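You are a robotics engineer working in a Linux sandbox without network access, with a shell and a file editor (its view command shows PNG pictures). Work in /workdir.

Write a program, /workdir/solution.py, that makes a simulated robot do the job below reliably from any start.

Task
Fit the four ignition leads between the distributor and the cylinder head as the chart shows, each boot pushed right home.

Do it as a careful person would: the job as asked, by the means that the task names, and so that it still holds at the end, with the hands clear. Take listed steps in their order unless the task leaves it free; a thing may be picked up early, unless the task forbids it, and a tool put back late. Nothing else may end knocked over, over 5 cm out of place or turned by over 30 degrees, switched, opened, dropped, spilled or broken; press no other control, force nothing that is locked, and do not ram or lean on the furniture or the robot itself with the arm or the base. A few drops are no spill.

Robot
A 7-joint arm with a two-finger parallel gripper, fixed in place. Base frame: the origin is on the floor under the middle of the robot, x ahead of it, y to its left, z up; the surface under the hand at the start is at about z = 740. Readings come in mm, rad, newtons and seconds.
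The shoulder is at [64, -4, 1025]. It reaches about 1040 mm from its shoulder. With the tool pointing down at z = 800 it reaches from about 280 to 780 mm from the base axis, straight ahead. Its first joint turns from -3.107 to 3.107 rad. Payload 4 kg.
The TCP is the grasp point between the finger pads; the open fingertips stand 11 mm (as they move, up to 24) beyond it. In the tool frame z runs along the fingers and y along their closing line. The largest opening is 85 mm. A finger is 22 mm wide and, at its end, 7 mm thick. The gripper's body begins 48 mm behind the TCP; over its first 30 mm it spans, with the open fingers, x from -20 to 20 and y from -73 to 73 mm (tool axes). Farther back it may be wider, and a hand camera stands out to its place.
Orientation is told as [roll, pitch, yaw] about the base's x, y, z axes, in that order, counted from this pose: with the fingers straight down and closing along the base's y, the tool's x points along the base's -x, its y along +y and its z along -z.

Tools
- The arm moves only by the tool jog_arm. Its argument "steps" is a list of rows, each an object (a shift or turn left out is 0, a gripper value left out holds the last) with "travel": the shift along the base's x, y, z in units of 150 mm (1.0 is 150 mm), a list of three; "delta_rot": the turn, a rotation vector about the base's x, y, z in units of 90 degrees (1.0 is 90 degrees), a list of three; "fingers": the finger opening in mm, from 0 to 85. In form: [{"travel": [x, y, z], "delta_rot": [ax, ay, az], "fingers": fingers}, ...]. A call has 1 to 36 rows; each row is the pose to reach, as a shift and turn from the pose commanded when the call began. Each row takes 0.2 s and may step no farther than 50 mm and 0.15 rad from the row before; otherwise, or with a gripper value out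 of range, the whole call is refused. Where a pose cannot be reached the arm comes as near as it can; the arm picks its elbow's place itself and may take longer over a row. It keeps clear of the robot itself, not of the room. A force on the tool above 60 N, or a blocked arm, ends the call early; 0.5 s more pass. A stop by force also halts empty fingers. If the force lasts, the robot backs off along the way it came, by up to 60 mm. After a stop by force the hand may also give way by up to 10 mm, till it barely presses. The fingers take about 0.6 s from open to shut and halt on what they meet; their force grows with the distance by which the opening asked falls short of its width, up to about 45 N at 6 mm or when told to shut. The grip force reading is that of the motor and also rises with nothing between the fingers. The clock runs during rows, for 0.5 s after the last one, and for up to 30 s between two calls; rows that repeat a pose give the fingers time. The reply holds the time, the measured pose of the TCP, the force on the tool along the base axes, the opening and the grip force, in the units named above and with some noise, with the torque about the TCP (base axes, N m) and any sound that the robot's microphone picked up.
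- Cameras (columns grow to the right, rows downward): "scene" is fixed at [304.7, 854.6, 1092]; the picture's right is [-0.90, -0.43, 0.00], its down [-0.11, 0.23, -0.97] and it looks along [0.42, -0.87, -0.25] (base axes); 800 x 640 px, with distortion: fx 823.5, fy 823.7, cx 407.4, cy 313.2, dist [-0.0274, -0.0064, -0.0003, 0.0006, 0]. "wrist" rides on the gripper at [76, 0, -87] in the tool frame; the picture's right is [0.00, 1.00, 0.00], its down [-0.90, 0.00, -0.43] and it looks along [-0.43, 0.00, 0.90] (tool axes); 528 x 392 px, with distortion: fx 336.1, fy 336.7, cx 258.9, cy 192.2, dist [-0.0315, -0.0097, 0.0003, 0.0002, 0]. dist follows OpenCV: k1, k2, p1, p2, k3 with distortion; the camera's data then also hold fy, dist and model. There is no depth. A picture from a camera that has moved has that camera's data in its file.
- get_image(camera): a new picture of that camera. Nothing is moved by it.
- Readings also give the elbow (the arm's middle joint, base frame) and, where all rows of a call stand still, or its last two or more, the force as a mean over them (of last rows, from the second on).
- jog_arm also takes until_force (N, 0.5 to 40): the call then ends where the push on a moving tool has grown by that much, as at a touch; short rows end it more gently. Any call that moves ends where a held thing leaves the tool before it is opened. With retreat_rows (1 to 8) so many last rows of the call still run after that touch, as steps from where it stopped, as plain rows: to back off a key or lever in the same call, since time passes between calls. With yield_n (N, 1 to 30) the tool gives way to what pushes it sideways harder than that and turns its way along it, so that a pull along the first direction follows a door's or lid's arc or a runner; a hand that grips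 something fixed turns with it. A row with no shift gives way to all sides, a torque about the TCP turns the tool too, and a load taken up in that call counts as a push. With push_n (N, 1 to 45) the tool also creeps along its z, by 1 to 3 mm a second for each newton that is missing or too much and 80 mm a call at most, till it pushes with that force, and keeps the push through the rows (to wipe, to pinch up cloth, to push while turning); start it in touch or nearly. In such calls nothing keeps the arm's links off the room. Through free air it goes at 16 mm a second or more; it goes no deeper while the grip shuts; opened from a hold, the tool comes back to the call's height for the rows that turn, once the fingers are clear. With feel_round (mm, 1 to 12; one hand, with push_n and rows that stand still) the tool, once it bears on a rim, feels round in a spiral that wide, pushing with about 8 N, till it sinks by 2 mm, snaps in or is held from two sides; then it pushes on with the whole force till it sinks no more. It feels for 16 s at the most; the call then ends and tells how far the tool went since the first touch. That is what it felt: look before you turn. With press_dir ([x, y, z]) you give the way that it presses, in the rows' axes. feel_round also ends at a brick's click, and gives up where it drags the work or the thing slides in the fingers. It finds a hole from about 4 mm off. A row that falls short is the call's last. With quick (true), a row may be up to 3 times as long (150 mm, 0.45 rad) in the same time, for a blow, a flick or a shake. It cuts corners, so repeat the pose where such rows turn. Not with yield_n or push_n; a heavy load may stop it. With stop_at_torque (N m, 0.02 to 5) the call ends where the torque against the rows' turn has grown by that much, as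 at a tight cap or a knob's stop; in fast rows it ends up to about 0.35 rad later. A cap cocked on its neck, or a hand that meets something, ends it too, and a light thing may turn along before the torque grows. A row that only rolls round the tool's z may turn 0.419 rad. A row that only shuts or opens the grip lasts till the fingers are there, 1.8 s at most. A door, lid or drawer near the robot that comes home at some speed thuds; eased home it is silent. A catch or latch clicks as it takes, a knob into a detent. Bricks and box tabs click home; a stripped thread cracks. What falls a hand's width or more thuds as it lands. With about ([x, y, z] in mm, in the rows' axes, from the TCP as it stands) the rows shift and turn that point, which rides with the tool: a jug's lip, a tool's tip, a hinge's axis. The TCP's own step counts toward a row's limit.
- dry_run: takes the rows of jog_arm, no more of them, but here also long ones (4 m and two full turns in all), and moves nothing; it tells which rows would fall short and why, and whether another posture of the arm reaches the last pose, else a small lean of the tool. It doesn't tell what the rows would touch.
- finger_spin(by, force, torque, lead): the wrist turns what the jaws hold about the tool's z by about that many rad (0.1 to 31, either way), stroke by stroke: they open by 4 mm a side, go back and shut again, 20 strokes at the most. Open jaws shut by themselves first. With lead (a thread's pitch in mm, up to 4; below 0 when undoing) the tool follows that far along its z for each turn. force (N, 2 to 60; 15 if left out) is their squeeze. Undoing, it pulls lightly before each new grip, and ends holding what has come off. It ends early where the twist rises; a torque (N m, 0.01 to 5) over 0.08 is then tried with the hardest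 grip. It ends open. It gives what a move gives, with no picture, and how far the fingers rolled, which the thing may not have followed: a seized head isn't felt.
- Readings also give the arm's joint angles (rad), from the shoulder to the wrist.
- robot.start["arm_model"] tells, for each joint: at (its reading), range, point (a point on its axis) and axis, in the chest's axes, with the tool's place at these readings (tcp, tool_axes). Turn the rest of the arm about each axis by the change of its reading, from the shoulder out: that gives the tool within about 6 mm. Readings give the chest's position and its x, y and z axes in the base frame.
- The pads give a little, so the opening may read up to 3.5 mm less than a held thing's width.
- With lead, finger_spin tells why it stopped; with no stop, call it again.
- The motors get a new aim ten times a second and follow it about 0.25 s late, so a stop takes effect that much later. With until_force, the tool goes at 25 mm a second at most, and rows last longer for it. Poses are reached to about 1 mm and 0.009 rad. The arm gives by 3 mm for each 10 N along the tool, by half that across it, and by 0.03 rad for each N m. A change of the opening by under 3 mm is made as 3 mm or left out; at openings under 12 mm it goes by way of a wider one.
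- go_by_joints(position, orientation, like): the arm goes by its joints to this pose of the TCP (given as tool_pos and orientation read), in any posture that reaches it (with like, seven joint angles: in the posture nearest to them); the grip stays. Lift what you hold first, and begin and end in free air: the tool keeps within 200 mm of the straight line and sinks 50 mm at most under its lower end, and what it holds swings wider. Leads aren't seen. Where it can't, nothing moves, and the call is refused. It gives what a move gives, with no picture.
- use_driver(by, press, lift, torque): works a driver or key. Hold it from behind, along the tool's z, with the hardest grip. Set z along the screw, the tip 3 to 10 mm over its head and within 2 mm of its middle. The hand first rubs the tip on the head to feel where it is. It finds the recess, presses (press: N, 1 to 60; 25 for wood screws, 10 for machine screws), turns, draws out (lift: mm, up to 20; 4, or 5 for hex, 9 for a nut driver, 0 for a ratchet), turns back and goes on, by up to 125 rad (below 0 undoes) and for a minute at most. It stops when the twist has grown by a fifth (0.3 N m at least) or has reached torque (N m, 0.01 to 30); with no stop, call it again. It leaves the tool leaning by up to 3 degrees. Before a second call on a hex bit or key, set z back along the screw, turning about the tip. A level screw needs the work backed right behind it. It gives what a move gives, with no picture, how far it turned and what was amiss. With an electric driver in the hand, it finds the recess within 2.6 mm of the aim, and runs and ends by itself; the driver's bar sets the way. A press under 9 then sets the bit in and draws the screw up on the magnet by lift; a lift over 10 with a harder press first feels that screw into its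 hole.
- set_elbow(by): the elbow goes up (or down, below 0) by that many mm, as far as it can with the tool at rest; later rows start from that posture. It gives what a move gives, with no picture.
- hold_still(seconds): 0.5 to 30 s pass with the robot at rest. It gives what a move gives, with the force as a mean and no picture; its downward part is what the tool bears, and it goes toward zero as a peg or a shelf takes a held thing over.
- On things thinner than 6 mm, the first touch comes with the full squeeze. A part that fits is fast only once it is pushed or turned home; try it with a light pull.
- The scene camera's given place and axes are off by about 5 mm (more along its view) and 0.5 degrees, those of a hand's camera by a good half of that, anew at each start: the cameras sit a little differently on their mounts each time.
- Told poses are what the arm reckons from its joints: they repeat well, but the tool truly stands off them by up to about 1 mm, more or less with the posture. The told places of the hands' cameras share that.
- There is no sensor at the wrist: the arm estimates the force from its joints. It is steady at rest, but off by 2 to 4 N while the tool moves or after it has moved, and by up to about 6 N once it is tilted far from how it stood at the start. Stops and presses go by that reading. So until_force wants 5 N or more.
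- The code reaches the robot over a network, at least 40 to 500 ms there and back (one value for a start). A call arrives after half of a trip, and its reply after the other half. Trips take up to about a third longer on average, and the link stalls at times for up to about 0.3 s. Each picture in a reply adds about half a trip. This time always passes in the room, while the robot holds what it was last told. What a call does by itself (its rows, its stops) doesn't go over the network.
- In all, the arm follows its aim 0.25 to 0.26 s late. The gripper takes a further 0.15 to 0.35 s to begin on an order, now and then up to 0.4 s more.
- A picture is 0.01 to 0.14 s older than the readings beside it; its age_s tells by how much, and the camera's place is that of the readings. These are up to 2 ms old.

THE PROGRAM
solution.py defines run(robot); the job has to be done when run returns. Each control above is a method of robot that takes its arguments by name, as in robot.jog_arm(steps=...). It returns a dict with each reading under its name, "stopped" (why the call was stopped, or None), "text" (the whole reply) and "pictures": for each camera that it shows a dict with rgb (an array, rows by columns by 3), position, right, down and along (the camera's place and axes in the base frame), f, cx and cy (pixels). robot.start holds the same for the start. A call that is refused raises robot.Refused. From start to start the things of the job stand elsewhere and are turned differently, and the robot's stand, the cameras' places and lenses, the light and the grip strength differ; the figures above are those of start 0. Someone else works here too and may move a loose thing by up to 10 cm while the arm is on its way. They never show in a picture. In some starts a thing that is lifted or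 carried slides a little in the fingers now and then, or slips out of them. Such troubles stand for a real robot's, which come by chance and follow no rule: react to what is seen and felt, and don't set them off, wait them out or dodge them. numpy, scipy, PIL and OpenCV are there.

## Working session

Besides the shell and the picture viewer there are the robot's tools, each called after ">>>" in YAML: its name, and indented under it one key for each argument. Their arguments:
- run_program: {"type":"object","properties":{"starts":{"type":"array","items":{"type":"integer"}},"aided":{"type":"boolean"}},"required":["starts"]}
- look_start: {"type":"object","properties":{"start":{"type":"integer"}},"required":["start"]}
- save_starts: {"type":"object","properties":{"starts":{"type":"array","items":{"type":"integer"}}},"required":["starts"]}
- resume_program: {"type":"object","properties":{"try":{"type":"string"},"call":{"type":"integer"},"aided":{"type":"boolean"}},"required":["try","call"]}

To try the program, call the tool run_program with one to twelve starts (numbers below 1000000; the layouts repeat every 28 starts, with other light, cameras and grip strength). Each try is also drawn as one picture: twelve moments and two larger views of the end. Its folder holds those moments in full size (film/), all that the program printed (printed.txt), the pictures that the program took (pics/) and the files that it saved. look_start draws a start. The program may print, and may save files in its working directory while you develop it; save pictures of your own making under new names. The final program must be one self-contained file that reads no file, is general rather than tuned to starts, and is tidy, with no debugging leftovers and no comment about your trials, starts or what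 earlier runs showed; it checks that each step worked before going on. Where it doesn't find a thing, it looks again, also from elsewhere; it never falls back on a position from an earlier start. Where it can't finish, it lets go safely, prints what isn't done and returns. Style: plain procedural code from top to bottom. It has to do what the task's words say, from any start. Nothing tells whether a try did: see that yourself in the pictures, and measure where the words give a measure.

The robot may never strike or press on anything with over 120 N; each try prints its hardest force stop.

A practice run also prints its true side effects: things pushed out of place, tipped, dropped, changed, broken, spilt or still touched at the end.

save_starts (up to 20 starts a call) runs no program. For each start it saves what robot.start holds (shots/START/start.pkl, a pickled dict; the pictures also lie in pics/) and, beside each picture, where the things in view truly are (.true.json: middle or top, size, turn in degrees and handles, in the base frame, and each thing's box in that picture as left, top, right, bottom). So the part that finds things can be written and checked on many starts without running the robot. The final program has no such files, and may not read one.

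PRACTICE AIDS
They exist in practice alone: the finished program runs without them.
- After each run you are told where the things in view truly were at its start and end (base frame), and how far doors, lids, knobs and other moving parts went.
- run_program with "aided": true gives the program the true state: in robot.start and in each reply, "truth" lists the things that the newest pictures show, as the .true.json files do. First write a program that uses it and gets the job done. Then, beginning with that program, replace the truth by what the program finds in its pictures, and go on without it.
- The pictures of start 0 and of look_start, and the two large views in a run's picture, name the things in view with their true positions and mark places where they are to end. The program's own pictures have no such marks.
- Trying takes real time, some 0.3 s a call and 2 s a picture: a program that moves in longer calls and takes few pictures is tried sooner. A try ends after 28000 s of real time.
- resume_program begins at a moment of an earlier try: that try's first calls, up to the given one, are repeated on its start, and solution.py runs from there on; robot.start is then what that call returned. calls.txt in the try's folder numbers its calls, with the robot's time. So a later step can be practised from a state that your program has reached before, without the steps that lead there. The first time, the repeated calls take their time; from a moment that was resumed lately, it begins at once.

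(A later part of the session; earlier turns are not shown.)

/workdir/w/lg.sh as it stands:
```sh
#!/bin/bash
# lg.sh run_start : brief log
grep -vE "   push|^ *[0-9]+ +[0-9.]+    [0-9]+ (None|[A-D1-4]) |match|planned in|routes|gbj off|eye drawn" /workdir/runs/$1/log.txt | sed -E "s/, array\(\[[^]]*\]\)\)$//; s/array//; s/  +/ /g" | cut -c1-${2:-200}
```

>>> run_program:
  starts: [37,38,39,40,42,44,45,49,51,52,53,54]
  aided: true

```text
start 37: the program ran to its end; ended at 791 s after 488 calls; force stops 0; side effects: none; picture: runs/017_start37/film.png
truly, at the start (base frame, mm): ignition lead middle [660.0, 188.0, 744.0]; ignition lead boot middle [540.0, 128.0, 747.0], turned 106.0 degrees; ignition lead boot middle [793.0, 202.0, 747.0], turned 106.0 degrees; ignition lead middle [645.0, 276.0, 744.0]; ignition lead boot middle [515.0, 243.0, 747.0], turned 94.0 degrees; ignition lead boot middle [779.0, 260.0, 747.0], turned 94.0 degrees; ignition lead middle [675.0, -238.0, 744.0]; ignition lead boot middle [544.0, -203.0, 747.0], turned 85.0 degrees; ignition lead boot middle [808.0, -224.0, 747.0], turned 85.0 degrees; ignition lead middle [698.0, -343.0, 744.0]; ignition lead boot middle [564.0, -345.0, 747.0], turned 101.0 degrees; ignition lead boot middle [823.0, -294.0, 747.0], turned 101.0 degrees
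truly, at the end (base frame, mm): ignition lead middle [653.0, 95.0, 875.0]; ignition lead boot middle [623.0, 38.0, 809.0], turned 67.0 degrees; ignition lead boot middle [724.0, 112.0, 815.0], turned 98.0 degrees; ignition lead middle [659.0, -48.0, 872.0]; ignition lead boot middle [724.0, -24.0, 816.0], turned 125.0 degrees; ignition lead boot middle [623.0, -18.0, 809.0], turned -129.0 degrees; ignition lead middle [648.0, 14.0, 877.0]; ignition lead boot middle [567.0, 37.0, 809.0], turned -36.0 degrees; ignition lead boot middle [724.0, 43.0, 815.0], turned 96.0 degrees; ignition lead middle [639.0, -68.0, 859.0]; ignition lead boot middle [567.0, -18.0, 809.0], turned 52.0 degrees; ignition lead boot middle [724.0, -92.0, 815.0], turned -68.0 degrees
Lead A-1 is fitted.
Lead B-3 is fitted.
Lead C-4 is fitted.
Lead D-2 is fitted.

start 38: the program ran to its end; ended at 935 s after 488 calls; force stops 0; side effects: none; picture: runs/017_start38/film.png
truly, at the start (base frame, mm): ignition lead middle [618.0, 131.0, 745.0]; ignition lead boot middle [496.0, 68.0, 747.0], turned 104.0 degrees; ignition lead boot middle [753.0, 152.0, 747.0], turned 109.0 degrees; ignition lead middle [598.0, 306.0, 744.0]; ignition lead boot middle [479.0, 247.0, 747.0], turned 106.0 degrees; ignition lead boot middle [732.0, 320.0, 747.0], turned 106.0 degrees; ignition lead middle [650.0, -207.0, 748.0]; ignition lead boot middle [516.0, -193.0, 748.0], turned 94.0 degrees; ignition lead boot middle [779.0, -173.0, 748.0], turned 88.0 degrees; ignition lead middle [617.0, -375.0, 744.0]; ignition lead boot middle [482.0, -376.0, 747.0], turned 101.0 degrees; ignition lead boot middle [741.0, -326.0, 747.0], turned 101.0 degrees
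truly, at the end (base frame, mm): ignition lead middle [588.0, -125.0, 872.0]; ignition lead boot middle [674.0, -142.0, 815.0], turned 134.0 degrees; ignition lead boot middle [517.0, -68.0, 809.0], turned -128.0 degrees; ignition lead middle [636.0, 5.0, 876.0]; ignition lead boot middle [674.0, 62.0, 815.0], turned 161.0 degrees; ignition lead boot middle [573.0, -12.0, 809.0], turned -38.0 degrees; ignition lead middle [604.0, -10.0, 880.0]; ignition lead boot middle [674.0, -6.0, 815.0], turned -95.0 degrees; ignition lead boot middle [517.0, -13.0, 809.0], turned 77.0 degrees; ignition lead middle [612.0, -99.0, 869.0]; ignition lead boot middle [573.0, -68.0, 809.0], turned 50.0 degrees; ignition lead boot middle [674.0, -74.0, 815.0], turned -59.0 degrees
Lead A-1 is fitted.
Lead B-3 is fitted.
Lead C-4 is fitted.
Lead D-2 is fitted.

start 39: the program ran to its end; ended at 898 s after 484 calls; force stops 0; side effects: none; picture: runs/017_start39/film.png
truly, at the start (base frame, mm): ignition lead middle [646.0, 210.0, 744.0]; ignition lead boot middle [530.0, 143.0, 747.0], turned 110.0 degrees; ignition lead boot middle [778.0, 232.0, 747.0], turned 110.0 degrees; ignition lead middle [695.0, 317.0, 744.0]; ignition lead boot middle [562.0, 303.0, 747.0], turned 86.0 degrees; ignition lead boot middle [825.0, 283.0, 747.0], turned 86.0 degrees; ignition lead middle [624.0, -193.0, 744.0]; ignition lead boot middle [493.0, -162.0, 747.0], turned 87.0 degrees; ignition lead boot middle [757.0, -174.0, 747.0], turned 87.0 degrees; ignition lead middle [662.0, -318.0, 744.0]; ignition lead boot middle [528.0, -318.0, 747.0], turned 101.0 degrees; ignition lead boot middle [787.0, -270.0, 747.0], turned 101.0 degrees
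truly, at the end (base frame, mm): ignition lead middle [654.0, 95.0, 875.0]; ignition lead boot middle [623.0, 38.0, 809.0], turned 67.0 degrees; ignition lead boot middle [724.0, 112.0, 815.0], turned 96.0 degrees; ignition lead middle [638.0, -72.0, 869.0]; ignition lead boot middle [724.0, -92.0, 815.0], turned 137.0 degrees; ignition lead boot middle [567.0, -18.0, 809.0], turned -142.0 degrees; ignition lead middle [648.0, 15.0, 877.0]; ignition lead boot middle [567.0, 37.0, 809.0], turned -36.0 degrees; ignition lead boot middle [724.0, 43.0, 815.0], turned 108.0 degrees; ignition lead middle [664.0, -47.0, 868.0]; ignition lead boot middle [623.0, -18.0, 809.0], turned 51.0 degrees; ignition lead boot middle [724.0, -24.0, 815.0], turned -63.0 degrees
Lead A-1 is fitted.
Lead B-3 is fitted.
Lead C-4 is fitted.
Lead D-2 is fitted.

start 40: the program ran to its end; ended at 991 s after 540 calls; force stops 0; side effects: none; picture: runs/017_start40/film.png
truly, at the start (base frame, mm): ignition lead middle [709.0, 151.0, 744.0]; ignition lead boot middle [594.0, 82.0, 747.0], turned 110.0 degrees; ignition lead boot middle [842.0, 174.0, 747.0], turned 110.0 degrees; ignition lead middle [701.0, 260.0, 744.0]; ignition lead boot middle [573.0, 222.0, 747.0], turned 96.0 degrees; ignition lead boot middle [835.0, 251.0, 747.0], turned 96.0 degrees; ignition lead middle [684.0, -205.0, 749.0]; ignition lead boot middle [555.0, -163.0, 748.0], turned 82.0 degrees; ignition lead boot middle [816.0, -202.0, 748.0], turned 79.0 degrees; ignition lead middle [675.0, -361.0, 744.0]; ignition lead boot middle [544.0, -328.0, 747.0], turned 87.0 degrees; ignition lead boot middle [808.0, -343.0, 747.0], turned 87.0 degrees
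truly, at the end (base frame, mm): ignition lead middle [687.0, 6.0, 872.0]; ignition lead boot middle [724.0, 62.0, 815.0], turned 165.0 degrees; ignition lead boot middle [623.0, -12.0, 809.0], turned -53.0 degrees; ignition lead middle [637.0, -121.0, 870.0]; ignition lead boot middle [724.0, -142.0, 815.0], turned 124.0 degrees; ignition lead boot middle [567.0, -68.0, 809.0], turned -143.0 degrees; ignition lead middle [672.0, -104.0, 870.0]; ignition lead boot middle [622.0, -68.0, 809.0], turned 53.0 degrees; ignition lead boot middle [724.0, -74.0, 815.0], turned -67.0 degrees; ignition lead middle [651.0, -11.0, 878.0]; ignition lead boot middle [724.0, -6.0, 815.0], turned -110.0 degrees; ignition lead boot middle [566.0, -12.0, 809.0], turned 83.0 degrees
Lead A-1 is fitted.
Lead B-3 is fitted.
Lead C-4 is fitted.
Lead D-2 is fitted.

start 42: the program ran to its end; ended at 831 s after 510 calls; force stops 0; side effects: none; picture: runs/017_start42/film.png
truly, at the start (base frame, mm): ignition lead middle [528.0, 181.0, 744.0]; ignition lead boot middle [405.0, 129.0, 747.0], turned 102.0 degrees; ignition lead boot middle [663.0, 186.0, 747.0], turned 102.0 degrees; ignition lead middle [535.0, 265.0, 744.0]; ignition lead boot middle [403.0, 240.0, 747.0], turned 90.0 degrees; ignition lead boot middle [667.0, 241.0, 747.0], turned 90.0 degrees; ignition lead middle [577.0, -231.0, 744.0]; ignition lead boot middle [457.0, -171.0, 747.0], turned 74.0 degrees; ignition lead boot middle [711.0, -243.0, 747.0], turned 74.0 degrees; ignition lead middle [566.0, -315.0, 744.0]; ignition lead boot middle [434.0, -293.0, 747.0], turned 91.0 degrees; leaflet middle [896.0, 230.0, 873.0], turned 90.0 degrees
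truly, at the end (base frame, mm): ignition lead middle [598.0, 2.0, 859.0]; ignition lead boot middle [625.0, 62.0, 815.0], turned -178.0 degrees; ignition lead boot middle [524.0, -12.0, 809.0], turned -68.0 degrees; ignition lead middle [538.0, -119.0, 870.0]; ignition lead boot middle [624.0, -142.0, 815.0], turned 131.0 degrees; ignition lead boot middle [467.0, -68.0, 809.0], turned -128.0 degrees; ignition lead middle [548.0, -28.0, 863.0]; ignition lead boot middle [624.0, -6.0, 815.0], turned -27.0 degrees; ignition lead boot middle [467.0, -12.0, 810.0], turned 83.0 degrees; ignition lead middle [566.0, -102.0, 867.0]; ignition lead boot middle [523.0, -68.0, 809.0], turned 52.0 degrees; ignition lead boot middle [624.0, -74.0, 815.0], turned -49.0 degrees
Lead A-1 is fitted.
Lead B-3 is fitted.
Lead C-4 is fitted.
Lead D-2 is fitted.

start 44: the program ran to its end; ended at 922 s after 523 calls; force stops 0; side effects: none; picture: runs/017_start44/film.png
truly, at the start (base frame, mm): ignition lead middle [644.0, 344.0, 744.0]; ignition lead boot middle [516.0, 304.0, 747.0], turned 97.0 degrees; ignition lead boot middle [778.0, 337.0, 747.0], turned 97.0 degrees; ignition lead middle [701.0, 450.0, 744.0]; ignition lead boot middle [567.0, 460.0, 747.0], turned 76.0 degrees; ignition lead boot middle [823.0, 394.0, 747.0], turned 76.0 degrees; ignition lead middle [629.0, -115.0, 744.0]; ignition lead boot middle [495.0, -99.0, 747.0], turned 94.0 degrees; ignition lead boot middle [758.0, -80.0, 747.0], turned 94.0 degrees; ignition lead middle [657.0, -191.0, 744.0]; ignition lead boot middle [527.0, -154.0, 747.0], turned 85.0 degrees; ignition lead boot middle [790.0, -179.0, 747.0], turned 85.0 degrees
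truly, at the end (base frame, mm): ignition lead middle [684.0, 160.0, 885.0]; ignition lead boot middle [724.0, 212.0, 815.0], turned 155.0 degrees; ignition lead boot middle [623.0, 138.0, 809.0], turned -38.0 degrees; ignition lead middle [641.0, 26.0, 873.0]; ignition lead boot middle [724.0, 8.0, 815.0], turned 164.0 degrees; ignition lead boot middle [567.0, 81.0, 811.0], turned -176.0 degrees; ignition lead middle [641.0, 118.0, 870.0]; ignition lead boot middle [567.0, 138.0, 809.0], turned -22.0 degrees; ignition lead boot middle [724.0, 144.0, 815.0], turned -36.0 degrees; ignition lead middle [670.0, 50.0, 860.0]; ignition lead boot middle [623.0, 81.0, 809.0], turned 66.0 degrees; ignition lead boot middle [724.0, 76.0, 815.0], turned -53.0 degrees
Lead A-1 is fitted.
Lead B-3 is fitted.
Lead C-4 is fitted.
Lead D-2 is fitted.

start 45: the program ran to its end; ended at 918 s after 567 calls; force stops 3, the hardest at 87 N; side effects: none; picture: runs/017_start45/film.png
truly, at the start (base frame, mm): ignition lead middle [622.0, 209.0, 751.0]; ignition lead boot middle [485.0, 193.0, 748.0], turned 86.0 degrees; ignition lead boot middle [756.0, 189.0, 750.0], turned 62.0 degrees; ignition lead middle [639.0, 340.0, 744.0]; ignition lead boot middle [516.0, 286.0, 747.0], turned 103.0 degrees; ignition lead boot middle [773.0, 348.0, 747.0], turned 103.0 degrees; ignition lead middle [629.0, -142.0, 750.0]; ignition lead boot middle [498.0, -104.0, 748.0], turned 84.0 degrees; ignition lead boot middle [760.0, -136.0, 748.0], turned 79.0 degrees; ignition lead middle [641.0, -204.0, 744.0]; ignition lead boot middle [515.0, -156.0, 747.0], turned 80.0 degrees; ignition lead boot middle [775.0, -203.0, 747.0], turned 80.0 degrees
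truly, at the end (base frame, mm): ignition lead middle [613.0, 59.0, 840.0]; ignition lead boot middle [673.0, 112.0, 816.0], turned 173.0 degrees; ignition lead boot middle [607.0, 91.0, 763.0], turned -92.0 degrees; ignition lead middle [588.0, -68.0, 872.0]; ignition lead boot middle [674.0, -92.0, 815.0], turned 93.0 degrees; ignition lead boot middle [517.0, -18.0, 810.0], turned -127.0 degrees; ignition lead middle [621.0, -54.0, 870.0]; ignition lead boot middle [573.0, -18.0, 809.0], turned 68.0 degrees; ignition lead boot middle [674.0, -25.0, 815.0], turned -68.0 degrees; ignition lead middle [595.0, 22.0, 874.0]; ignition lead boot middle [674.0, 43.0, 815.0], turned -67.0 degrees; ignition lead boot middle [517.0, 38.0, 809.0], turned 83.0 degrees
Lead A-1 is fitted.
Lead B-3 is fitted.
Lead C-4 is fitted.
Lead D-2 is fitted.

start 49: the program ran to its end; ended at 953 s after 607 calls; force stops 0; side effects: none; picture: runs/017_start49/film.png
truly, at the start (base frame, mm): ignition lead middle [645.0, 294.0, 744.0]; ignition lead boot middle [518.0, 252.0, 747.0], turned 98.0 degrees; ignition lead boot middle [780.0, 288.0, 747.0], turned 98.0 degrees; ignition lead middle [625.0, 387.0, 744.0]; ignition lead boot middle [513.0, 314.0, 747.0], turned 113.0 degrees; ignition lead boot middle [756.0, 416.0, 747.0], turned 113.0 degrees; ignition lead middle [682.0, -150.0, 744.0]; ignition lead boot middle [555.0, -103.0, 747.0], turned 80.0 degrees; ignition lead boot middle [815.0, -148.0, 747.0], turned 80.0 degrees; ignition lead middle [646.0, -283.0, 744.0]; ignition lead boot middle [531.0, -214.0, 747.0], turned 70.0 degrees; ignition lead boot middle [778.0, -306.0, 747.0], turned 70.0 degrees
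truly, at the end (base frame, mm): ignition lead middle [680.0, 117.0, 888.0]; ignition lead boot middle [724.0, 162.0, 815.0], turned 154.0 degrees; ignition lead boot middle [623.0, 88.0, 809.0], turned -38.0 degrees; ignition lead middle [640.0, -24.0, 871.0]; ignition lead boot middle [724.0, -42.0, 815.0], turned 161.0 degrees; ignition lead boot middle [568.0, 32.0, 809.0], turned -176.0 degrees; ignition lead middle [650.0, 92.0, 877.0]; ignition lead boot middle [724.0, 94.0, 815.0], turned -96.0 degrees; ignition lead boot middle [567.0, 88.0, 809.0], turned 98.0 degrees; ignition lead middle [667.0, 1.0, 860.0]; ignition lead boot middle [623.0, 32.0, 809.0], turned 52.0 degrees; ignition lead boot middle [724.0, 26.0, 815.0], turned -58.0 degrees
Lead A-1 is fitted.
Lead B-3 is fitted.
Lead C-4 is fitted.
Lead D-2 is fitted.

start 51: the program ran to its end; ended at 750 s after 473 calls; force stops 0; side effects: none; picture: runs/017_start51/film.png
truly, at the start (base frame, mm): ignition lead middle [587.0, 172.0, 744.0]; ignition lead boot middle [462.0, 127.0, 747.0], turned 100.0 degrees; ignition lead boot middle [722.0, 171.0, 747.0], turned 100.0 degrees; ignition lead middle [573.0, 239.0, 744.0]; ignition lead boot middle [453.0, 181.0, 747.0], turned 105.0 degrees; ignition lead boot middle [707.0, 251.0, 747.0], turned 105.0 degrees; ignition lead middle [619.0, -233.0, 744.0]; ignition lead boot middle [507.0, -160.0, 747.0], turned 69.0 degrees; ignition lead boot middle [750.0, -258.0, 747.0], turned 69.0 degrees; ignition lead middle [662.0, -314.0, 744.0]; ignition lead boot middle [533.0, -267.0, 747.0], turned 83.0 degrees; ignition lead boot middle [798.0, -329.0, 747.0], turned 69.0 degrees
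truly, at the end (base frame, mm): ignition lead middle [605.0, 47.0, 877.0]; ignition lead boot middle [573.0, -12.0, 809.0], turned 82.0 degrees; ignition lead boot middle [674.0, 62.0, 815.0], turned 36.0 degrees; ignition lead middle [586.0, -119.0, 869.0]; ignition lead boot middle [674.0, -142.0, 815.0], turned 125.0 degrees; ignition lead boot middle [517.0, -68.0, 809.0], turned -127.0 degrees; ignition lead middle [602.0, -38.0, 871.0]; ignition lead boot middle [518.0, -12.0, 809.0], turned -22.0 degrees; ignition lead boot middle [674.0, -7.0, 815.0], turned 87.0 degrees; ignition lead middle [617.0, -101.0, 863.0]; ignition lead boot middle [573.0, -68.0, 809.0], turned 52.0 degrees; ignition lead boot middle [674.0, -74.0, 815.0], turned -51.0 degrees
Lead A-1 is fitted.
Lead B-3 is fitted.
Lead C-4 is fitted.
Lead D-2 is fitted.

start 52: the program ran to its end; ended at 2302 s after 1152 calls; force stops 0; side effects: none; picture: runs/017_start52/film.png
truly, at the start (base frame, mm): ignition lead middle [592.0, 207.0, 744.0]; ignition lead boot middle [465.0, 166.0, 747.0], turned 98.0 degrees; ignition lead boot middle [727.0, 202.0, 747.0], turned 98.0 degrees; ignition lead middle [539.0, 346.0, 744.0]; ignition lead boot middle [410.0, 310.0, 747.0], turned 95.0 degrees; ignition lead boot middle [673.0, 334.0, 747.0], turned 95.0 degrees; ignition lead middle [591.0, -193.0, 744.0]; ignition lead boot middle [458.0, -172.0, 747.0], turned 91.0 degrees; ignition lead boot middle [722.0, -165.0, 747.0], turned 91.0 degrees; ignition lead middle [624.0, -305.0, 744.0]; ignition lead boot middle [490.0, -308.0, 747.0], turned 102.0 degrees; ignition lead boot middle [748.0, -254.0, 747.0], turned 102.0 degrees
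truly, at the end (base frame, mm): ignition lead middle [620.0, 17.0, 816.0]; ignition lead boot middle [738.0, -24.0, 760.0], turned 57.0 degrees; ignition lead boot middle [523.0, 38.0, 809.0], turned -60.0 degrees; ignition lead middle [539.0, -69.0, 863.0]; ignition lead boot middle [624.0, -92.0, 815.0], turned 110.0 degrees; ignition lead boot middle [467.0, -18.0, 809.0], turned -104.0 degrees; ignition lead middle [549.0, 21.0, 862.0]; ignition lead boot middle [624.0, 44.0, 815.0], turned -18.0 degrees; ignition lead boot middle [467.0, 38.0, 809.0], turned 83.0 degrees; ignition lead middle [567.0, -54.0, 861.0]; ignition lead boot middle [522.0, -18.0, 809.0], turned 63.0 degrees; ignition lead boot middle [624.0, -24.0, 815.0], turned -23.0 degrees
Not done: lead A-1.
Lead B-3 is fitted.
Lead C-4 is fitted.
Lead D-2 is fitted.

start 53: the program ran to its end; ended at 855 s after 470 calls; force stops 0; side effects: none; picture: runs/017_start53/film.png
truly, at the start (base frame, mm): ignition lead middle [516.0, 187.0, 744.0]; ignition lead boot middle [401.0, 119.0, 747.0], turned 110.0 degrees; ignition lead boot middle [649.0, 211.0, 747.0], turned 110.0 degrees; ignition lead middle [569.0, 330.0, 744.0]; ignition lead boot middle [436.0, 319.0, 747.0], turned 84.0 degrees; ignition lead boot middle [698.0, 293.0, 747.0], turned 84.0 degrees; ignition lead middle [597.0, -175.0, 749.0]; ignition lead boot middle [463.0, -199.0, 748.0], turned 111.0 degrees; ignition lead boot middle [711.0, -108.0, 748.0], turned 108.0 degrees; ignition lead middle [608.0, -331.0, 744.0]; ignition lead boot middle [474.0, -315.0, 747.0], turned 94.0 degrees; ignition lead boot middle [737.0, -297.0, 747.0], turned 94.0 degrees
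truly, at the end (base frame, mm): ignition lead middle [558.0, 99.0, 877.0]; ignition lead boot middle [523.0, 38.0, 809.0], turned 68.0 degrees; ignition lead boot middle [624.0, 112.0, 815.0], turned 21.0 degrees; ignition lead middle [545.0, -59.0, 850.0]; ignition lead boot middle [624.0, -92.0, 815.0], turned 115.0 degrees; ignition lead boot middle [467.0, -18.0, 809.0], turned -112.0 degrees; ignition lead middle [556.0, 17.0, 871.0]; ignition lead boot middle [468.0, 38.0, 809.0], turned -32.0 degrees; ignition lead boot middle [624.0, 43.0, 815.0], turned 79.0 degrees; ignition lead middle [568.0, -49.0, 862.0]; ignition lead boot middle [522.0, -18.0, 809.0], turned 66.0 degrees; ignition lead boot middle [624.0, -24.0, 815.0], turned -56.0 degrees
Lead A-1 is fitted.
Lead B-3 is fitted.
Lead C-4 is fitted.
Lead D-2 is fitted.

start 54: the program ran to its end; ended at 828 s after 533 calls; force stops 0; side effects: none; picture: runs/017_start54/film.png
truly, at the start (base frame, mm): ignition lead middle [601.0, 193.0, 744.0]; ignition lead boot middle [470.0, 166.0, 747.0], turned 92.0 degrees; ignition lead boot middle [734.0, 173.0, 747.0], turned 92.0 degrees; ignition lead middle [627.0, 295.0, 744.0]; ignition lead boot middle [495.0, 318.0, 747.0], turned 70.0 degrees; ignition lead boot middle [742.0, 226.0, 747.0], turned 70.0 degrees; ignition lead middle [635.0, -238.0, 744.0]; ignition lead boot middle [514.0, -180.0, 747.0], turned 75.0 degrees; ignition lead middle [594.0, -384.0, 744.0]; ignition lead boot middle [461.0, -404.0, 747.0], turned 109.0 degrees; ignition lead boot middle [710.0, -317.0, 747.0], turned 109.0 degrees
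truly, at the end (base frame, mm): ignition lead middle [635.0, 2.0, 872.0]; ignition lead boot middle [674.0, 62.0, 815.0], turned 164.0 degrees; ignition lead boot middle [572.0, -12.0, 809.0], turned -52.0 degrees; ignition lead middle [590.0, -125.0, 871.0]; ignition lead boot middle [674.0, -142.0, 815.0], turned -176.0 degrees; ignition lead boot middle [517.0, -69.0, 810.0], turned -131.0 degrees; ignition lead middle [602.0, 0.0, 875.0]; ignition lead boot middle [674.0, -6.0, 815.0], turned -114.0 degrees; ignition lead boot middle [517.0, -12.0, 809.0], turned 84.0 degrees; ignition lead middle [618.0, -100.0, 859.0]; ignition lead boot middle [573.0, -68.0, 809.0], turned 52.0 degrees; ignition lead boot middle [674.0, -74.0, 815.0], turned -50.0 degrees
Lead A-1 is fitted.
Lead B-3 is fitted.
Lead C-4 is fitted.
Lead D-2 is fitted.
```

```bash
cd /workdir && python3 w/sm.py 017; w/lg.sh 017_start45 180 | head -60
```

```text
017_start37 791.0 s 4 fitted | A@26 k75f/6=1 29N | 1@83 k35/11=0 21N | D@144 k75f/6=2 21N | 2@200 k35/11=0 24N h-3.0 | B@258 k45/6=4 21N | 3@313 k45/11=0 20N | C@373 k75f/6=3 26N | 4@427 k35/11=0 29N
017_start38 934.7 s 4 fitted | A@31 k35/6=1 29N | 1@88 k35/11=0 28N | D@150 k55/6=1 30N | 2@204 k45/11=1 25N | B@262 k75f/6=2 23N | 3@315 k45/11=0 26N | C@375 k65/6=5 31N | 4@431 k45/11=0 23N
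017_start39 897.1 s 4 fitted | A@26 k75f/6=1 21N | 1@83 k45/11=0 26N | D@148 k65/6=2 21N | 2@200 k35/11=0 24N | B@257 k75f/6=2 24N | 3@310 k35/11=0 slid1.5 23N | C@372 k35/6=4 22N | 4@423 k45/11=0 28N
017_start40 990.0 s 4 fitted | A@29 k45/6=1 RIM RIM RIM 25N | 1@123 k35/11=0 26N | D@190 k45/6=1 23N | 2@242 k35/11=2 23N | B@300 k75f/6=2 25N | 3@357 k45/11=0 21N | C@416 k35/6=4 30N | 4@475 k55/11=4 30N
017_start42 830.7 s 4 fitted | A@29 k55/6=1 route60@40 GBJSTOP@44 | A@63 k75f/6=2 20N | 1@117 k35/11=0 20N | D@173 k55/6=1 28N | 2@225 k25/11=3 28N short6@265 short6@268 | B@287 k55/6=2 25N | 3@338 k45/11=0 22N | C@396 k35/6=4 29N | 4@454 k35/11=1 21N
017_start44 922.0 s 4 fitted | A@28 k35/6=1 19N | 1@81 k35/11=0 slid1.4 24N | D@142 k75f/6=1 25N | 2@194 k35/11=2 21N | B@259 k75f/6=3 26N | 3@313 k45/11=0 20N | C@369 k35/6=4 20N | 4@424 k35/11=0 short9@439 short9@441 | 4@462 k45/11=0 24N
017_start45 917.5 s 4 fitted | A@26 k55/11=1 34N | 1@90 k35/11=0 27N <stopped in row 2: the force on the tool @131> <stopped in row 2: the force on the tool @133> <stopped in row 2: the force on the tool @135> GBJSTOP@136 GBJSTOP@140 route0@140 GBJSTOP@141 GBJSTOP@142 GBJSTOP@143 GBJSTOP@144 noview GBJSTOP@145 | D@158 k45/6=1 RIM RIM RIM 42N | 2@251 k25/11=1 28N | B@317 k55/6=3 RIM 21N | 3@383 k45/11=0 32N | C@448 k35/6=4 30N | 4@505 k45/11=4 30N
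017_start49 952.4 s 4 fitted | A@26 k35/6=1 27N | 1@85 k35/11=0 slid1.6 RIM RIM RIM RIM 23N h1.2 | D@208 k45/6=1 RIM 28N h-2.2 | 2@276 k35/11=0 23N | B@336 k75f/6=2 22N h2.8 | 3@389 k45/11=0 20N | C@450 k35/6=4 19N | 4@507 k35/11=0 slid2.1 short9@522 short9@524 | 4@546 k45/11=0 route1@550 k45/11=0 route1@555 slid1.4 16N
017_start51 750.1 s 4 fitted | A@29 k55/6=1 27N | 1@86 k35/11=0 26N | D@143 k65/6=2 28N | 2@196 k35/11=0 26N | B@255 k75f/6=2 22N | 3@306 k35/11=0 22N | C@363 k35/6=4 21N | 4@413 k45/11=1 28N short4@453
017_start52 2301.8 s 3 fitted | A@32 k45/6=1 20N | A@83 k35/6=1 short22@100 short8@103 short18@105 refused@116 refused@117 refused@117 refused@118 refused@118 refused@119 refused@119 refused@120 refused@120 refused@121 noview | A@127 k45/6=1 route17@127 k75f/6=2 short23@153 short9@156 short20@158 | A@177 k55/6=2 short22@193 short6@196 short16@198 | A@217 k75f/6=1 short22@242 short8@245 short19@247 | A@266 k35/6=3 short21@284 short7@287 short17@289 | A@308 k75f/6=1 short22@322 short9@325 short18@327 | A@346 k45/6=4 short21@365 short6@368 short16@370 | A@394 k35/6=3 short22@412 short8@416 short19@418 | A@437 k75f/6=3 short22@452 short8@456 short19@458 | D@477 k55/6=1 25N refused@520 refused@523 refused@523 refused@525 | 2@535 k35/11=0 25N h1.2 | B@592 k65/6=3 28N | 3@645 k45/11=0 24N | C@701 k35/6=5 26N | 4@755 k45/11=1 21N | A@824 NOPLAN SHIFT-none | A@839 NOPLAN SHIFT-none | A@854 NOPLAN SHIFT-none | A@869 NOPLAN SHIFT-none | A@884 NOPLAN SHIFT-none | A@899 NOPLAN SHIFT-none | A@914 NOPLAN SHIFT-none | A@929 NOPLAN SHIFT-none | A@944 NOPLAN SHIFT-none | A@959 NOPLAN SHIFT-none | A@988 NOPLAN SHIFT-none | A@1003 NOPLAN SHIFT-none | A@1018 NOPLAN SHIFT-none | A@1033 NOPLAN SHIFT-none | A@1048 NOPLAN SHIFT-none | A@1063 NOPLAN SHIFT-none | A@1078 NOPLAN SHIFT-none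 | A@1093 NOPLAN SHIFT-none | A@1108 NOPLAN SHIFT-none | A@1123 NOPLAN SHIFT-none
017_start53 854.6 s 4 fitted | A@35 k45/6=1 26N | 1@88 k35/11=0 24N | D@146 k75f/6=1 33N | 2@198 k35/11=0 26N | B@256 k65/6=3 21N | 3@310 k45/11=0 18N | C@365 k35/6=4 31N | 4@417 k45/11=0 20N
017_start54 827.8 s 4 fitted | A@29 k45/6=1 20N | 1@83 k45/11=0 25N | D@142 k55/6=1 RIM 30N | 2@210 k45/11=1 26N | B@267 k55/6=2 25N | 3@323 k35/11=0 24N | C@381 k35/6=4 20N | 4@433 k45/11=0 short12@449 short12@451 | 4@472 k55/6=1 route1@474 k55/6=2 28N
 2 8.6 engine 0.81106114 [542. 8. 740.] 0.0 [-0.05 0.12 -0.06 1.78 0.02 0.79 -0.02]
 12 29.3 calib [-1.98 -1.51 4.52 4.43 0.24 -2.19 2.93 2.08 0.42 -0.26 0.04 0.04 -0.01] 45 45
 12 29.3 chart ['C', 'B', 'A', 'D'] ['1', '2', '3', '4'] [3 2 0 1] 0.82711625 0.590136 1.0
 26 56.6 survey [7, 8, 9, 10, 11, 12, 13] 3.2s [0.11, 0.13, 0.11, 0.05, 0.05, 0.16, 0.16, 0.03]
 26 56.6 ===== A 0
 26 56.6 plan A 1226 1 ('kind (45, False, 5.8) w 28 grip 0.40 static 0.56 carry 0.00 strain 0.16 about -61 swing [565. 97. 740.] lean 300', ([769.2 , 189.02, 746.5 ])
 34 77.3 measure [14, 15] q 0.82 [-0.76 0.21 0.99] [ 0.01 -0.02 0.03] 0.74 [768.44 189.23 747.49] [ 0.98 -0. -0.22] ERR [-0.24 0.26 0.36] tilt 77/77 yaw 90/62.0
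 34 77.3 plan A 329 1 ('kind (55, False, 11.0) w 28 grip 0.30 static 0.98 carry 0.00 strain 0.04 about -90 swing [553. 126. 740.] lean 270', ([768.44, 189.23, 747.49])
 40 87.9 pre 16 [ 0.08 0.19 -0. ] [-0. 0. -0.] ERR [-0.15 0.4 0.39] tilt 77/77 yaw 90/62.0
 42 90.8 at [ 0.35 0.53 -1.65] [ 0.3 -2.1 1.5]
 43 92.7 shut 14.8 48.4 [ 0.05 1.03 -1.05] [-0.6 -0.6 1.7]
 44 92.7 hand 17 [-0.15 0.29 -0.09] [ 0. 0. -0.] 14.8 ERR [-0.16 0.47 0.39] tilt 77/77 yaw 90/62.0
 48 107.8 hand 18 [-0.24 0.23 -0.14] [-0. 0. 0.] 14.8 ERR [ 0.13 -0.38 0.49] tilt 1/5 yaw 180/-68.0
 65 130.2 jog: None snap [ 2.2 -3.5 34.5]
 71 136.8 press A home [2.2 1.5 1.2]
 73 140.0 short [-0.61 -1.27 -1.83] [-0.02 0. 0.01] [-0.35 1.03 0.2 1.38 -0.96 1.48 -0.58]
 77 146.2 seated A home 0.5
 90 165.7 survey [20, 21, 22, 23, 24] 2.7s [0.7, 0.16, 0.17, 0.06, 0.04, 0.2, 0.23, 0.0]
 90 165.7 ===== 1 0
 90 165.7 plan 1 2262 13 ('kind (35, False, 11.0) w 28 grip 0.00 static 0.12 carry 0.00 strain 0.04 about -150 swing -53.0 lean 270', ([576.75, 219.29, 752.85])
 94 178.7 measure [25, 26] q 0.84 [-0.05 -0.19 0.48] [-0. 0. 0.] 0.82 [576.71 219.1 753.33] [ 0.1 0.61 -0.79] ERR [0.4 0.19 0.57] tilt 38/38 yaw 171/-48.0
 94 178.7 plan 1 2253 15 ('kind (35, False, 11.0) w 28 grip 0.00 static 0.12 carry 0.00 strain 0.10 about -151 swing -53.0 lean 270', ([576.71, 219.1 , 753.33])
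 98 186.5 pre 27 [0.07 0.09 0.08] [0.01 0. 0. ] ERR [0.4 0.25 0.62] tilt 38/38 yaw 170/-48.0
100 189.3 at [-0.34 0.89 -0.12] [ 0.2 -2. 0.4]
101 190.6 shut 15.1 49.0 [-0.34 0.79 -0.22] [ 0.2 -1.9 0.3]
102 190.6 hand 28 [-0.09 -0.31 -0.05] [-0. -0. 0.] 15.1 ERR [-0.02 0.45 0.72] tilt 38/38 yaw 170/-48.0
105 198.8 hand 29 [0.19 0.01 0.11] [ 0. 0. -0.] 14.8 ERR [ 0.48 -0.84 0.25] tilt 1/1 yaw 159/155.0
120 215.5 jog: None snap [ 3.2 -3.1 26.9]
126 222.3 press 1 home [2.4 0.6 1.9]
128 225.5 short [-2.63 0.33 -1.43] [-0. 0.01 -0. ] [ 0.08 1.02 0.54 1.15 -1.05 1.43 -0.93]
131 228.6 jog: stopped in row 2: the force on the tool changed by as much as was asked; the commanded pose now lies on the row's line, as far along as the tool got None [ 0.6 -0.7 
133 230.8 jog: stopped in row 2: the force on the tool changed by as much as was asked; the commanded pose now lies on the row's line, as far along as the tool got None [ 1.9 0.7 -
135 233.2 jog: stopped in row 2: the force on the tool changed by as much as was asked; the commanded pose now lies on the row's line, as far along as the tool got None [ 0.9 1. -6
136 234.8 seated 1 home -0.25
144 249.0 no view [ 481.32 320.37 1150. ] [578.18 288.93 740. ]
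158 274.1 survey [31, 32, 33, 34, 35, 36] 2.1s [0.82, 0.13, 0.12, 0.06, 0.95, 0.2, 0.14, 0.02]
158 274.1 ===== D 0
158 274.1 plan D 620 5 ('kind (45, False, 5.8) w 28 grip 0.40 static 0.69 carry 0.00 strain 0.45 about 70 swing [475. -26. 740.] lean 60', ([ 786.87, -205.1 , 748.48])
164 286.9 measure [37, 38] q 0.86 [ 1.2 0.06 -1.73] [0. 0. 0.] 1.00 [ 788.07 -205.03 746.75] [ 0.98 -0.18 -0.02] ERR [ 0.27 0.26 -0.05] tilt 89/90 yaw 80/80.0
164 286.9 plan D 180 2 ('kind (45, False, 5.8) w 28 grip 0.40 static 0.69 carry 0.00 strain 0.45 about 70 swing [475. -26. 740.] lean 60', ([ 788.07, -205.03, 746.75])
168 293.6 pre 39 [-0.03 0.51 -0.16] [ 0. 0. -0.] ERR [ 0.24 0.75 -0.2 ] tilt 89/90 yaw 80/80.0
170 296.5 at [ 0.08 -0.57 -0.99] [-1.9 -0.2 3.3]
171 298.0 shut 14.8 49.1 [ 0.78 2.43 -0.79] [-0.1 1.7 4.4]
172 298.0 hand 40 [ 0.01 -0.14 0.01] [ 0. -0. -0.] 14.8 ERR [-0.31 0.33 -0.19] tilt 89/90 yaw 80/81.0
174 312.0 short [-0.6 -2.67 -1.37] [ 0. -0. 0.] [ 0.84 1.27 1.14 1.15 -0.38 1.63 1.16]
176 312.0 hand 41 [-0.54 -0.4 -0.32] [ 0. -0. -0.] 14.8 ERR [-0.14 -0.86 -0.11] tilt 0/5 yaw 150/83.0
185 322.5 press D rim [ 1.9 -0.7 1.5]
187 323.8 hand 42 [-0.39 -0.21 -0.23] [ 0. -0. -0.] 14.8 ERR [-0.54 -0.36 0.39] tilt 0/6 yaw 150/83.0
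196 333.8 press D rim [ 2.2 -1. 2.4]
198 335.1 hand 43 [-0.62 -0.39 -0.37] [ 0. -0. -0.] 14.8 ERR [-0.72 0.02 -0.07] tilt 5/1 yaw 149/82.0
207 345.2 press D rim [1.6 0. 0.8]
209 346.5 hand 44 [-0.32 -0.28 -0.19] [ 0. -0. -0.] 14.8 ERR [-0.71 -0.88 -0.02] tilt 5/11 yaw 150/83.0
228 374.6 jog: None snap [-1.3 -0.1 41.8]
232 379.4 press D home [ 1.7 -0.7 1.1]
238 388.1 seated D home 0.0
251 409.0 survey [46, 47, 48, 49, 50] 1.7s [0.81, 0.4, 0.1, 0.89, 0.99, 0.25, 0.16, 0.03]
251 409.0 ===== 2 0
251 409.0 plan 2 1831 11 ('kind (25, False, 11.0) w 28 grip 0.10 static 0.20 carry 0.00 strain 0.43 about 131 swing 85.0 lean 285', ([ 540.95, -170.34, 753.44])
256 424.5 measure [51, 52] q 0.78 [-0.46 -0.47 0.6 ] [-0.01 -0.01 0. ] 0.80 [ 540.49 -170.81 754.05] [ 0.02 -0.49 -0.87] ERR [ 0.17 -0.43 0.37] tilt 29/30 yaw 3/164.0
256 424.5 plan 2 1868 13 ('kind (25, False, 11.0) w 28 grip 0.11 static 0.20 carry 0.00 strain 0.52 about 132 swing 86.0 lean 285', ([ 540.49, -170.81, 754.05])
```

View /workdir/runs/017_start45/film.png

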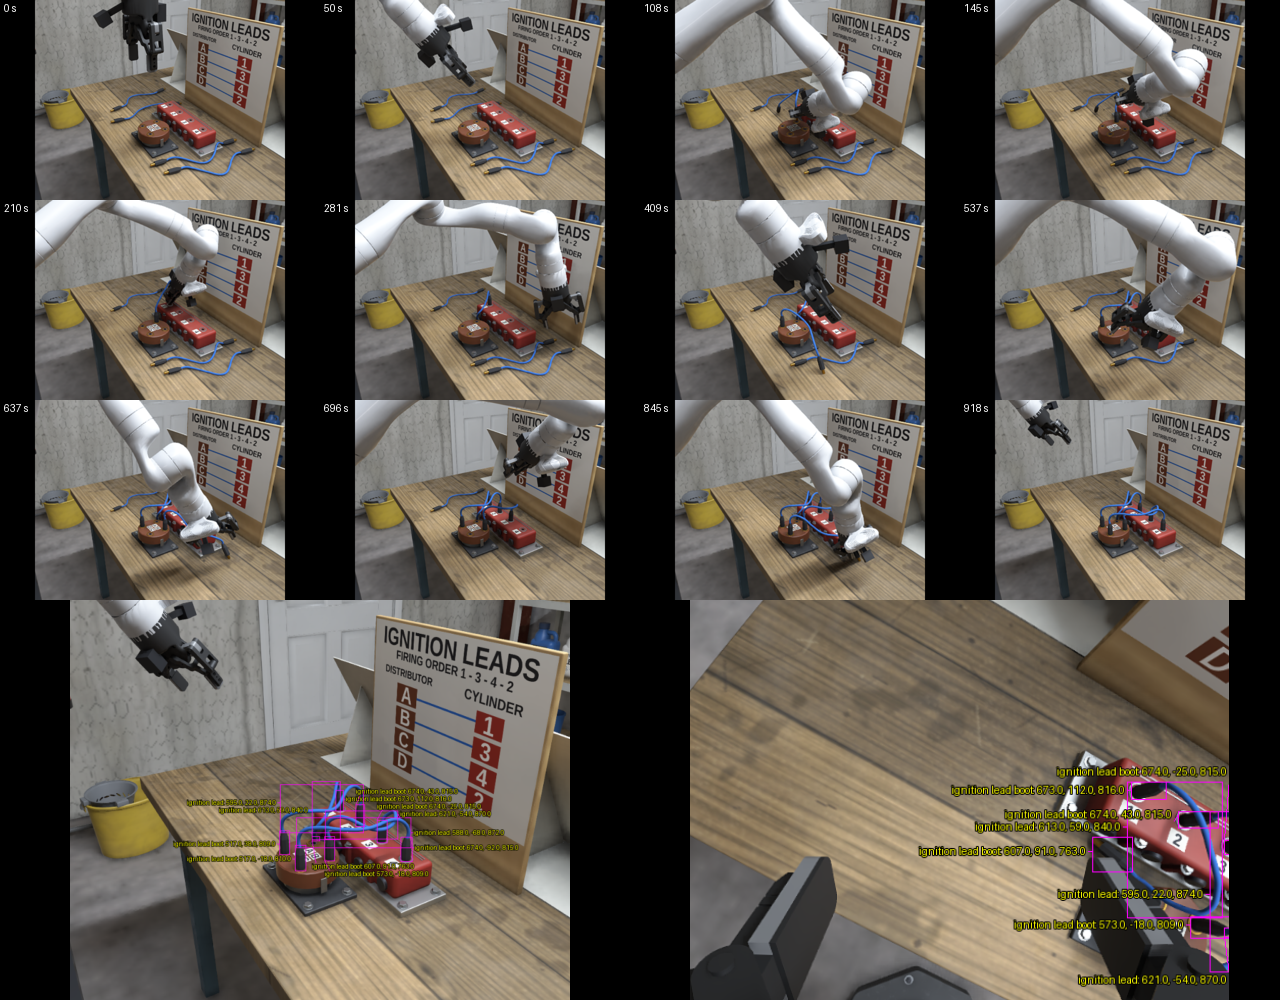

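```bash
cd /workdir && cat w/mont.py w/sv.py | head -40; ls runs/017_start45/pics | grep png | sed -n 18,45p | tr '\n' ' '; sed -n 126,147p runs/017_start45/calls.txt | cut -c1-260; grep -E "^ *1(3[6-9]|4[0-6]) " runs/017_start45/log.txt | cut -c1-250
```

```text
import sys,cv2,numpy as np,glob,os
# mont.py out cols scale files...
out,cols,sc=sys.argv[1],int(sys.argv[2]),float(sys.argv[3])
fs=sys.argv[4:]
ims=[]
for f in fs:
    crop=None
    if '@' in f: f,c=f.split('@'); crop=[int(a) for a in c.split(',')]
    im=cv2.imread(f)
    if crop: im=im[crop[1]:crop[3],crop[0]:crop[2]]
    if not ims: W,H=int(im.shape[1]*sc),int(im.shape[0]*sc)
    im=cv2.resize(im,(W,H),interpolation=cv2.INTER_AREA if sc<1 else cv2.INTER_CUBIC)
    cv2.putText(im,os.path.basename(f)[:-4],(4,16),0,.5,(0,255,255),1)
    ims.append(im)
while len(ims)%cols: ims.append(np.zeros_like(ims[0]))
cv2.imwrite(out,np.vstack([np.hstack(ims[k:k+cols]) for k in range(0,len(ims),cols)]))
exec(open('/workdir/w/o.py').read())
r=Run(sys.argv[1]); ns=range(int(sys.argv[2]),int(sys.argv[3])+1)
views=[r.view(n) for n in ns]
t=time.time(); S['boots']=B=read_bench(views); print('t',time.time()-t)
for i, b in enumerate(B): log('  ', i, b['socket'], b['at'] - S['origin'], b['d'], '%.2f' % b.get('score', 1), len(b['cable']), '%.2f' % b.get('link', -1), [j for j, o in enumerate(B) if o is b['mate']], true_err(b['at'],b['d']))
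grid([draw(v,B if 'raw' not in sys.argv else (),1.15 if len(views)<7 else .9,maps='maps' in sys.argv) for v in views],3 if len(views)<7 else 4)
051_wrist.png 056_wrist.png 061_scene.png 062_wrist.png 092_wrist.png 097_scene.png 101_wrist.png 104_wrist.png 106_wrist.png 108_wrist.png 111_wrist.png 114_wrist.png 116_wrist.png 121_wrist.png 125_wrist.png 128_scene.png 129_wrist.png 155_wrist.png 164_scene.png 176_wrist.png 178_wrist.png 181_wrist.png 183_wrist.png 185_wrist.png 187_wrist.png 190_wrist.png 194_wrist.png 198_wrist.png 126 222.3 s jog_arm
127 223.9 s jog_arm
128 225.5 s jog_arm
129 225.6 s get_image
130 226.9 s jog_arm
131 228.6 s jog_arm
132 229.4 s jog_arm
133 230.8 s jog_arm
134 231.7 s jog_arm
135 233.2 s jog_arm
136 234.8 s go_by_joints
137 235.0 s get_image
138 238.2 s jog_arm
139 239.4 s go_by_joints
140 241.5 s go_by_joints
141 243.1 s go_by_joints
142 245.4 s go_by_joints
143 247.3 s go_by_joints
144 249.0 s go_by_joints
145 250.8 s go_by_joints
146 254.7 s go_by_joints
147 257.9 s go_by_joints
136  234.8    gbj off [ 0.09  1.    0.56  1.18 -0.95  1.52 -1.03] [ 0.07  0.72  0.59  1.2  -0.92  1.64 -1.03] the arm was blocked; the commanded pose is now the measured one
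136  234.8 seated 1 home -0.25
138  238.2    routes [1.33 0.  ]
139  239.4    gbj off [ 0.13  1.01  0.58  1.23 -0.94  1.49 -1.04] [ 0.12  0.89  0.57  1.25 -0.92  1.55 -1.04] None
140  241.5    gbj off [ 0.31  0.95  0.61  1.27 -0.78  1.33 -1.02] [ 1.7   0.53  1.06  1.46  0.2   1.16 -1.39] the arm was blocked; the commanded pose is now the measured one
140  241.5    routes [0.62 0.3  0.23 0.7  0.23]
141  243.1    gbj off [ 0.33  0.94  0.63  1.29 -0.69  1.27 -1.07] [ 0.37  0.68  0.69  1.34 -0.65  1.51 -1.08] the arm was blocked; the commanded pose is now the measured one
142  245.4    gbj off [ 0.32  0.77  0.33  1.48 -0.3   0.84 -0.95] [ 0.17  0.07 -0.45  2.1   0.45  0.3  -0.43] the arm was blocked; the commanded pose is now the measured one
143  247.3    gbj off [ 0.41  0.73  0.32  1.6  -0.08  0.64 -1.09] [ 0.78  0.02  0.16  2.19  0.66  0.25 -0.91] the force on the tool passed its limit at 70 N (the readings are from after the stop); the commanded pose is now the measured one
144  249.0    gbj off [ 0.45  0.72  0.32  1.63  0.04  0.58 -1.23] [ 0.54 -0.04 -0.03  2.27  0.79  0.2  -1.27] the force on the tool passed its limit at 72 N (the readings are from after the stop); the commanded pose is now the measured one
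144  249.0    no view [ 481.32  320.37 1150.  ] [578.18 288.93 740.  ]
145  250.8    gbj off [ 0.45  0.74  0.3   1.54  0.06  0.68 -1.07] [ 0.54  0.47  0.1   1.31  0.18  1.08 -0.54] the force on the tool passed its limit at 87 N (the readings are from after the stop); the commanded pose is now the measured one
145  250.8    routes [0.01 0.59 0.27 0.  ]
```

```bash
cd /workdir && P=runs/017_start45/pics; python3 w/mont.py w/a.png 3 1.6 $P/097_scene.png@180,200,500,480 $P/128_scene.png@260,200,580,480 $P/164_scene.png@260,200,580,480 $P/125_wrist.png $P/129_wrist.png $P/155_wrist.png
```

```text
(no output)
```

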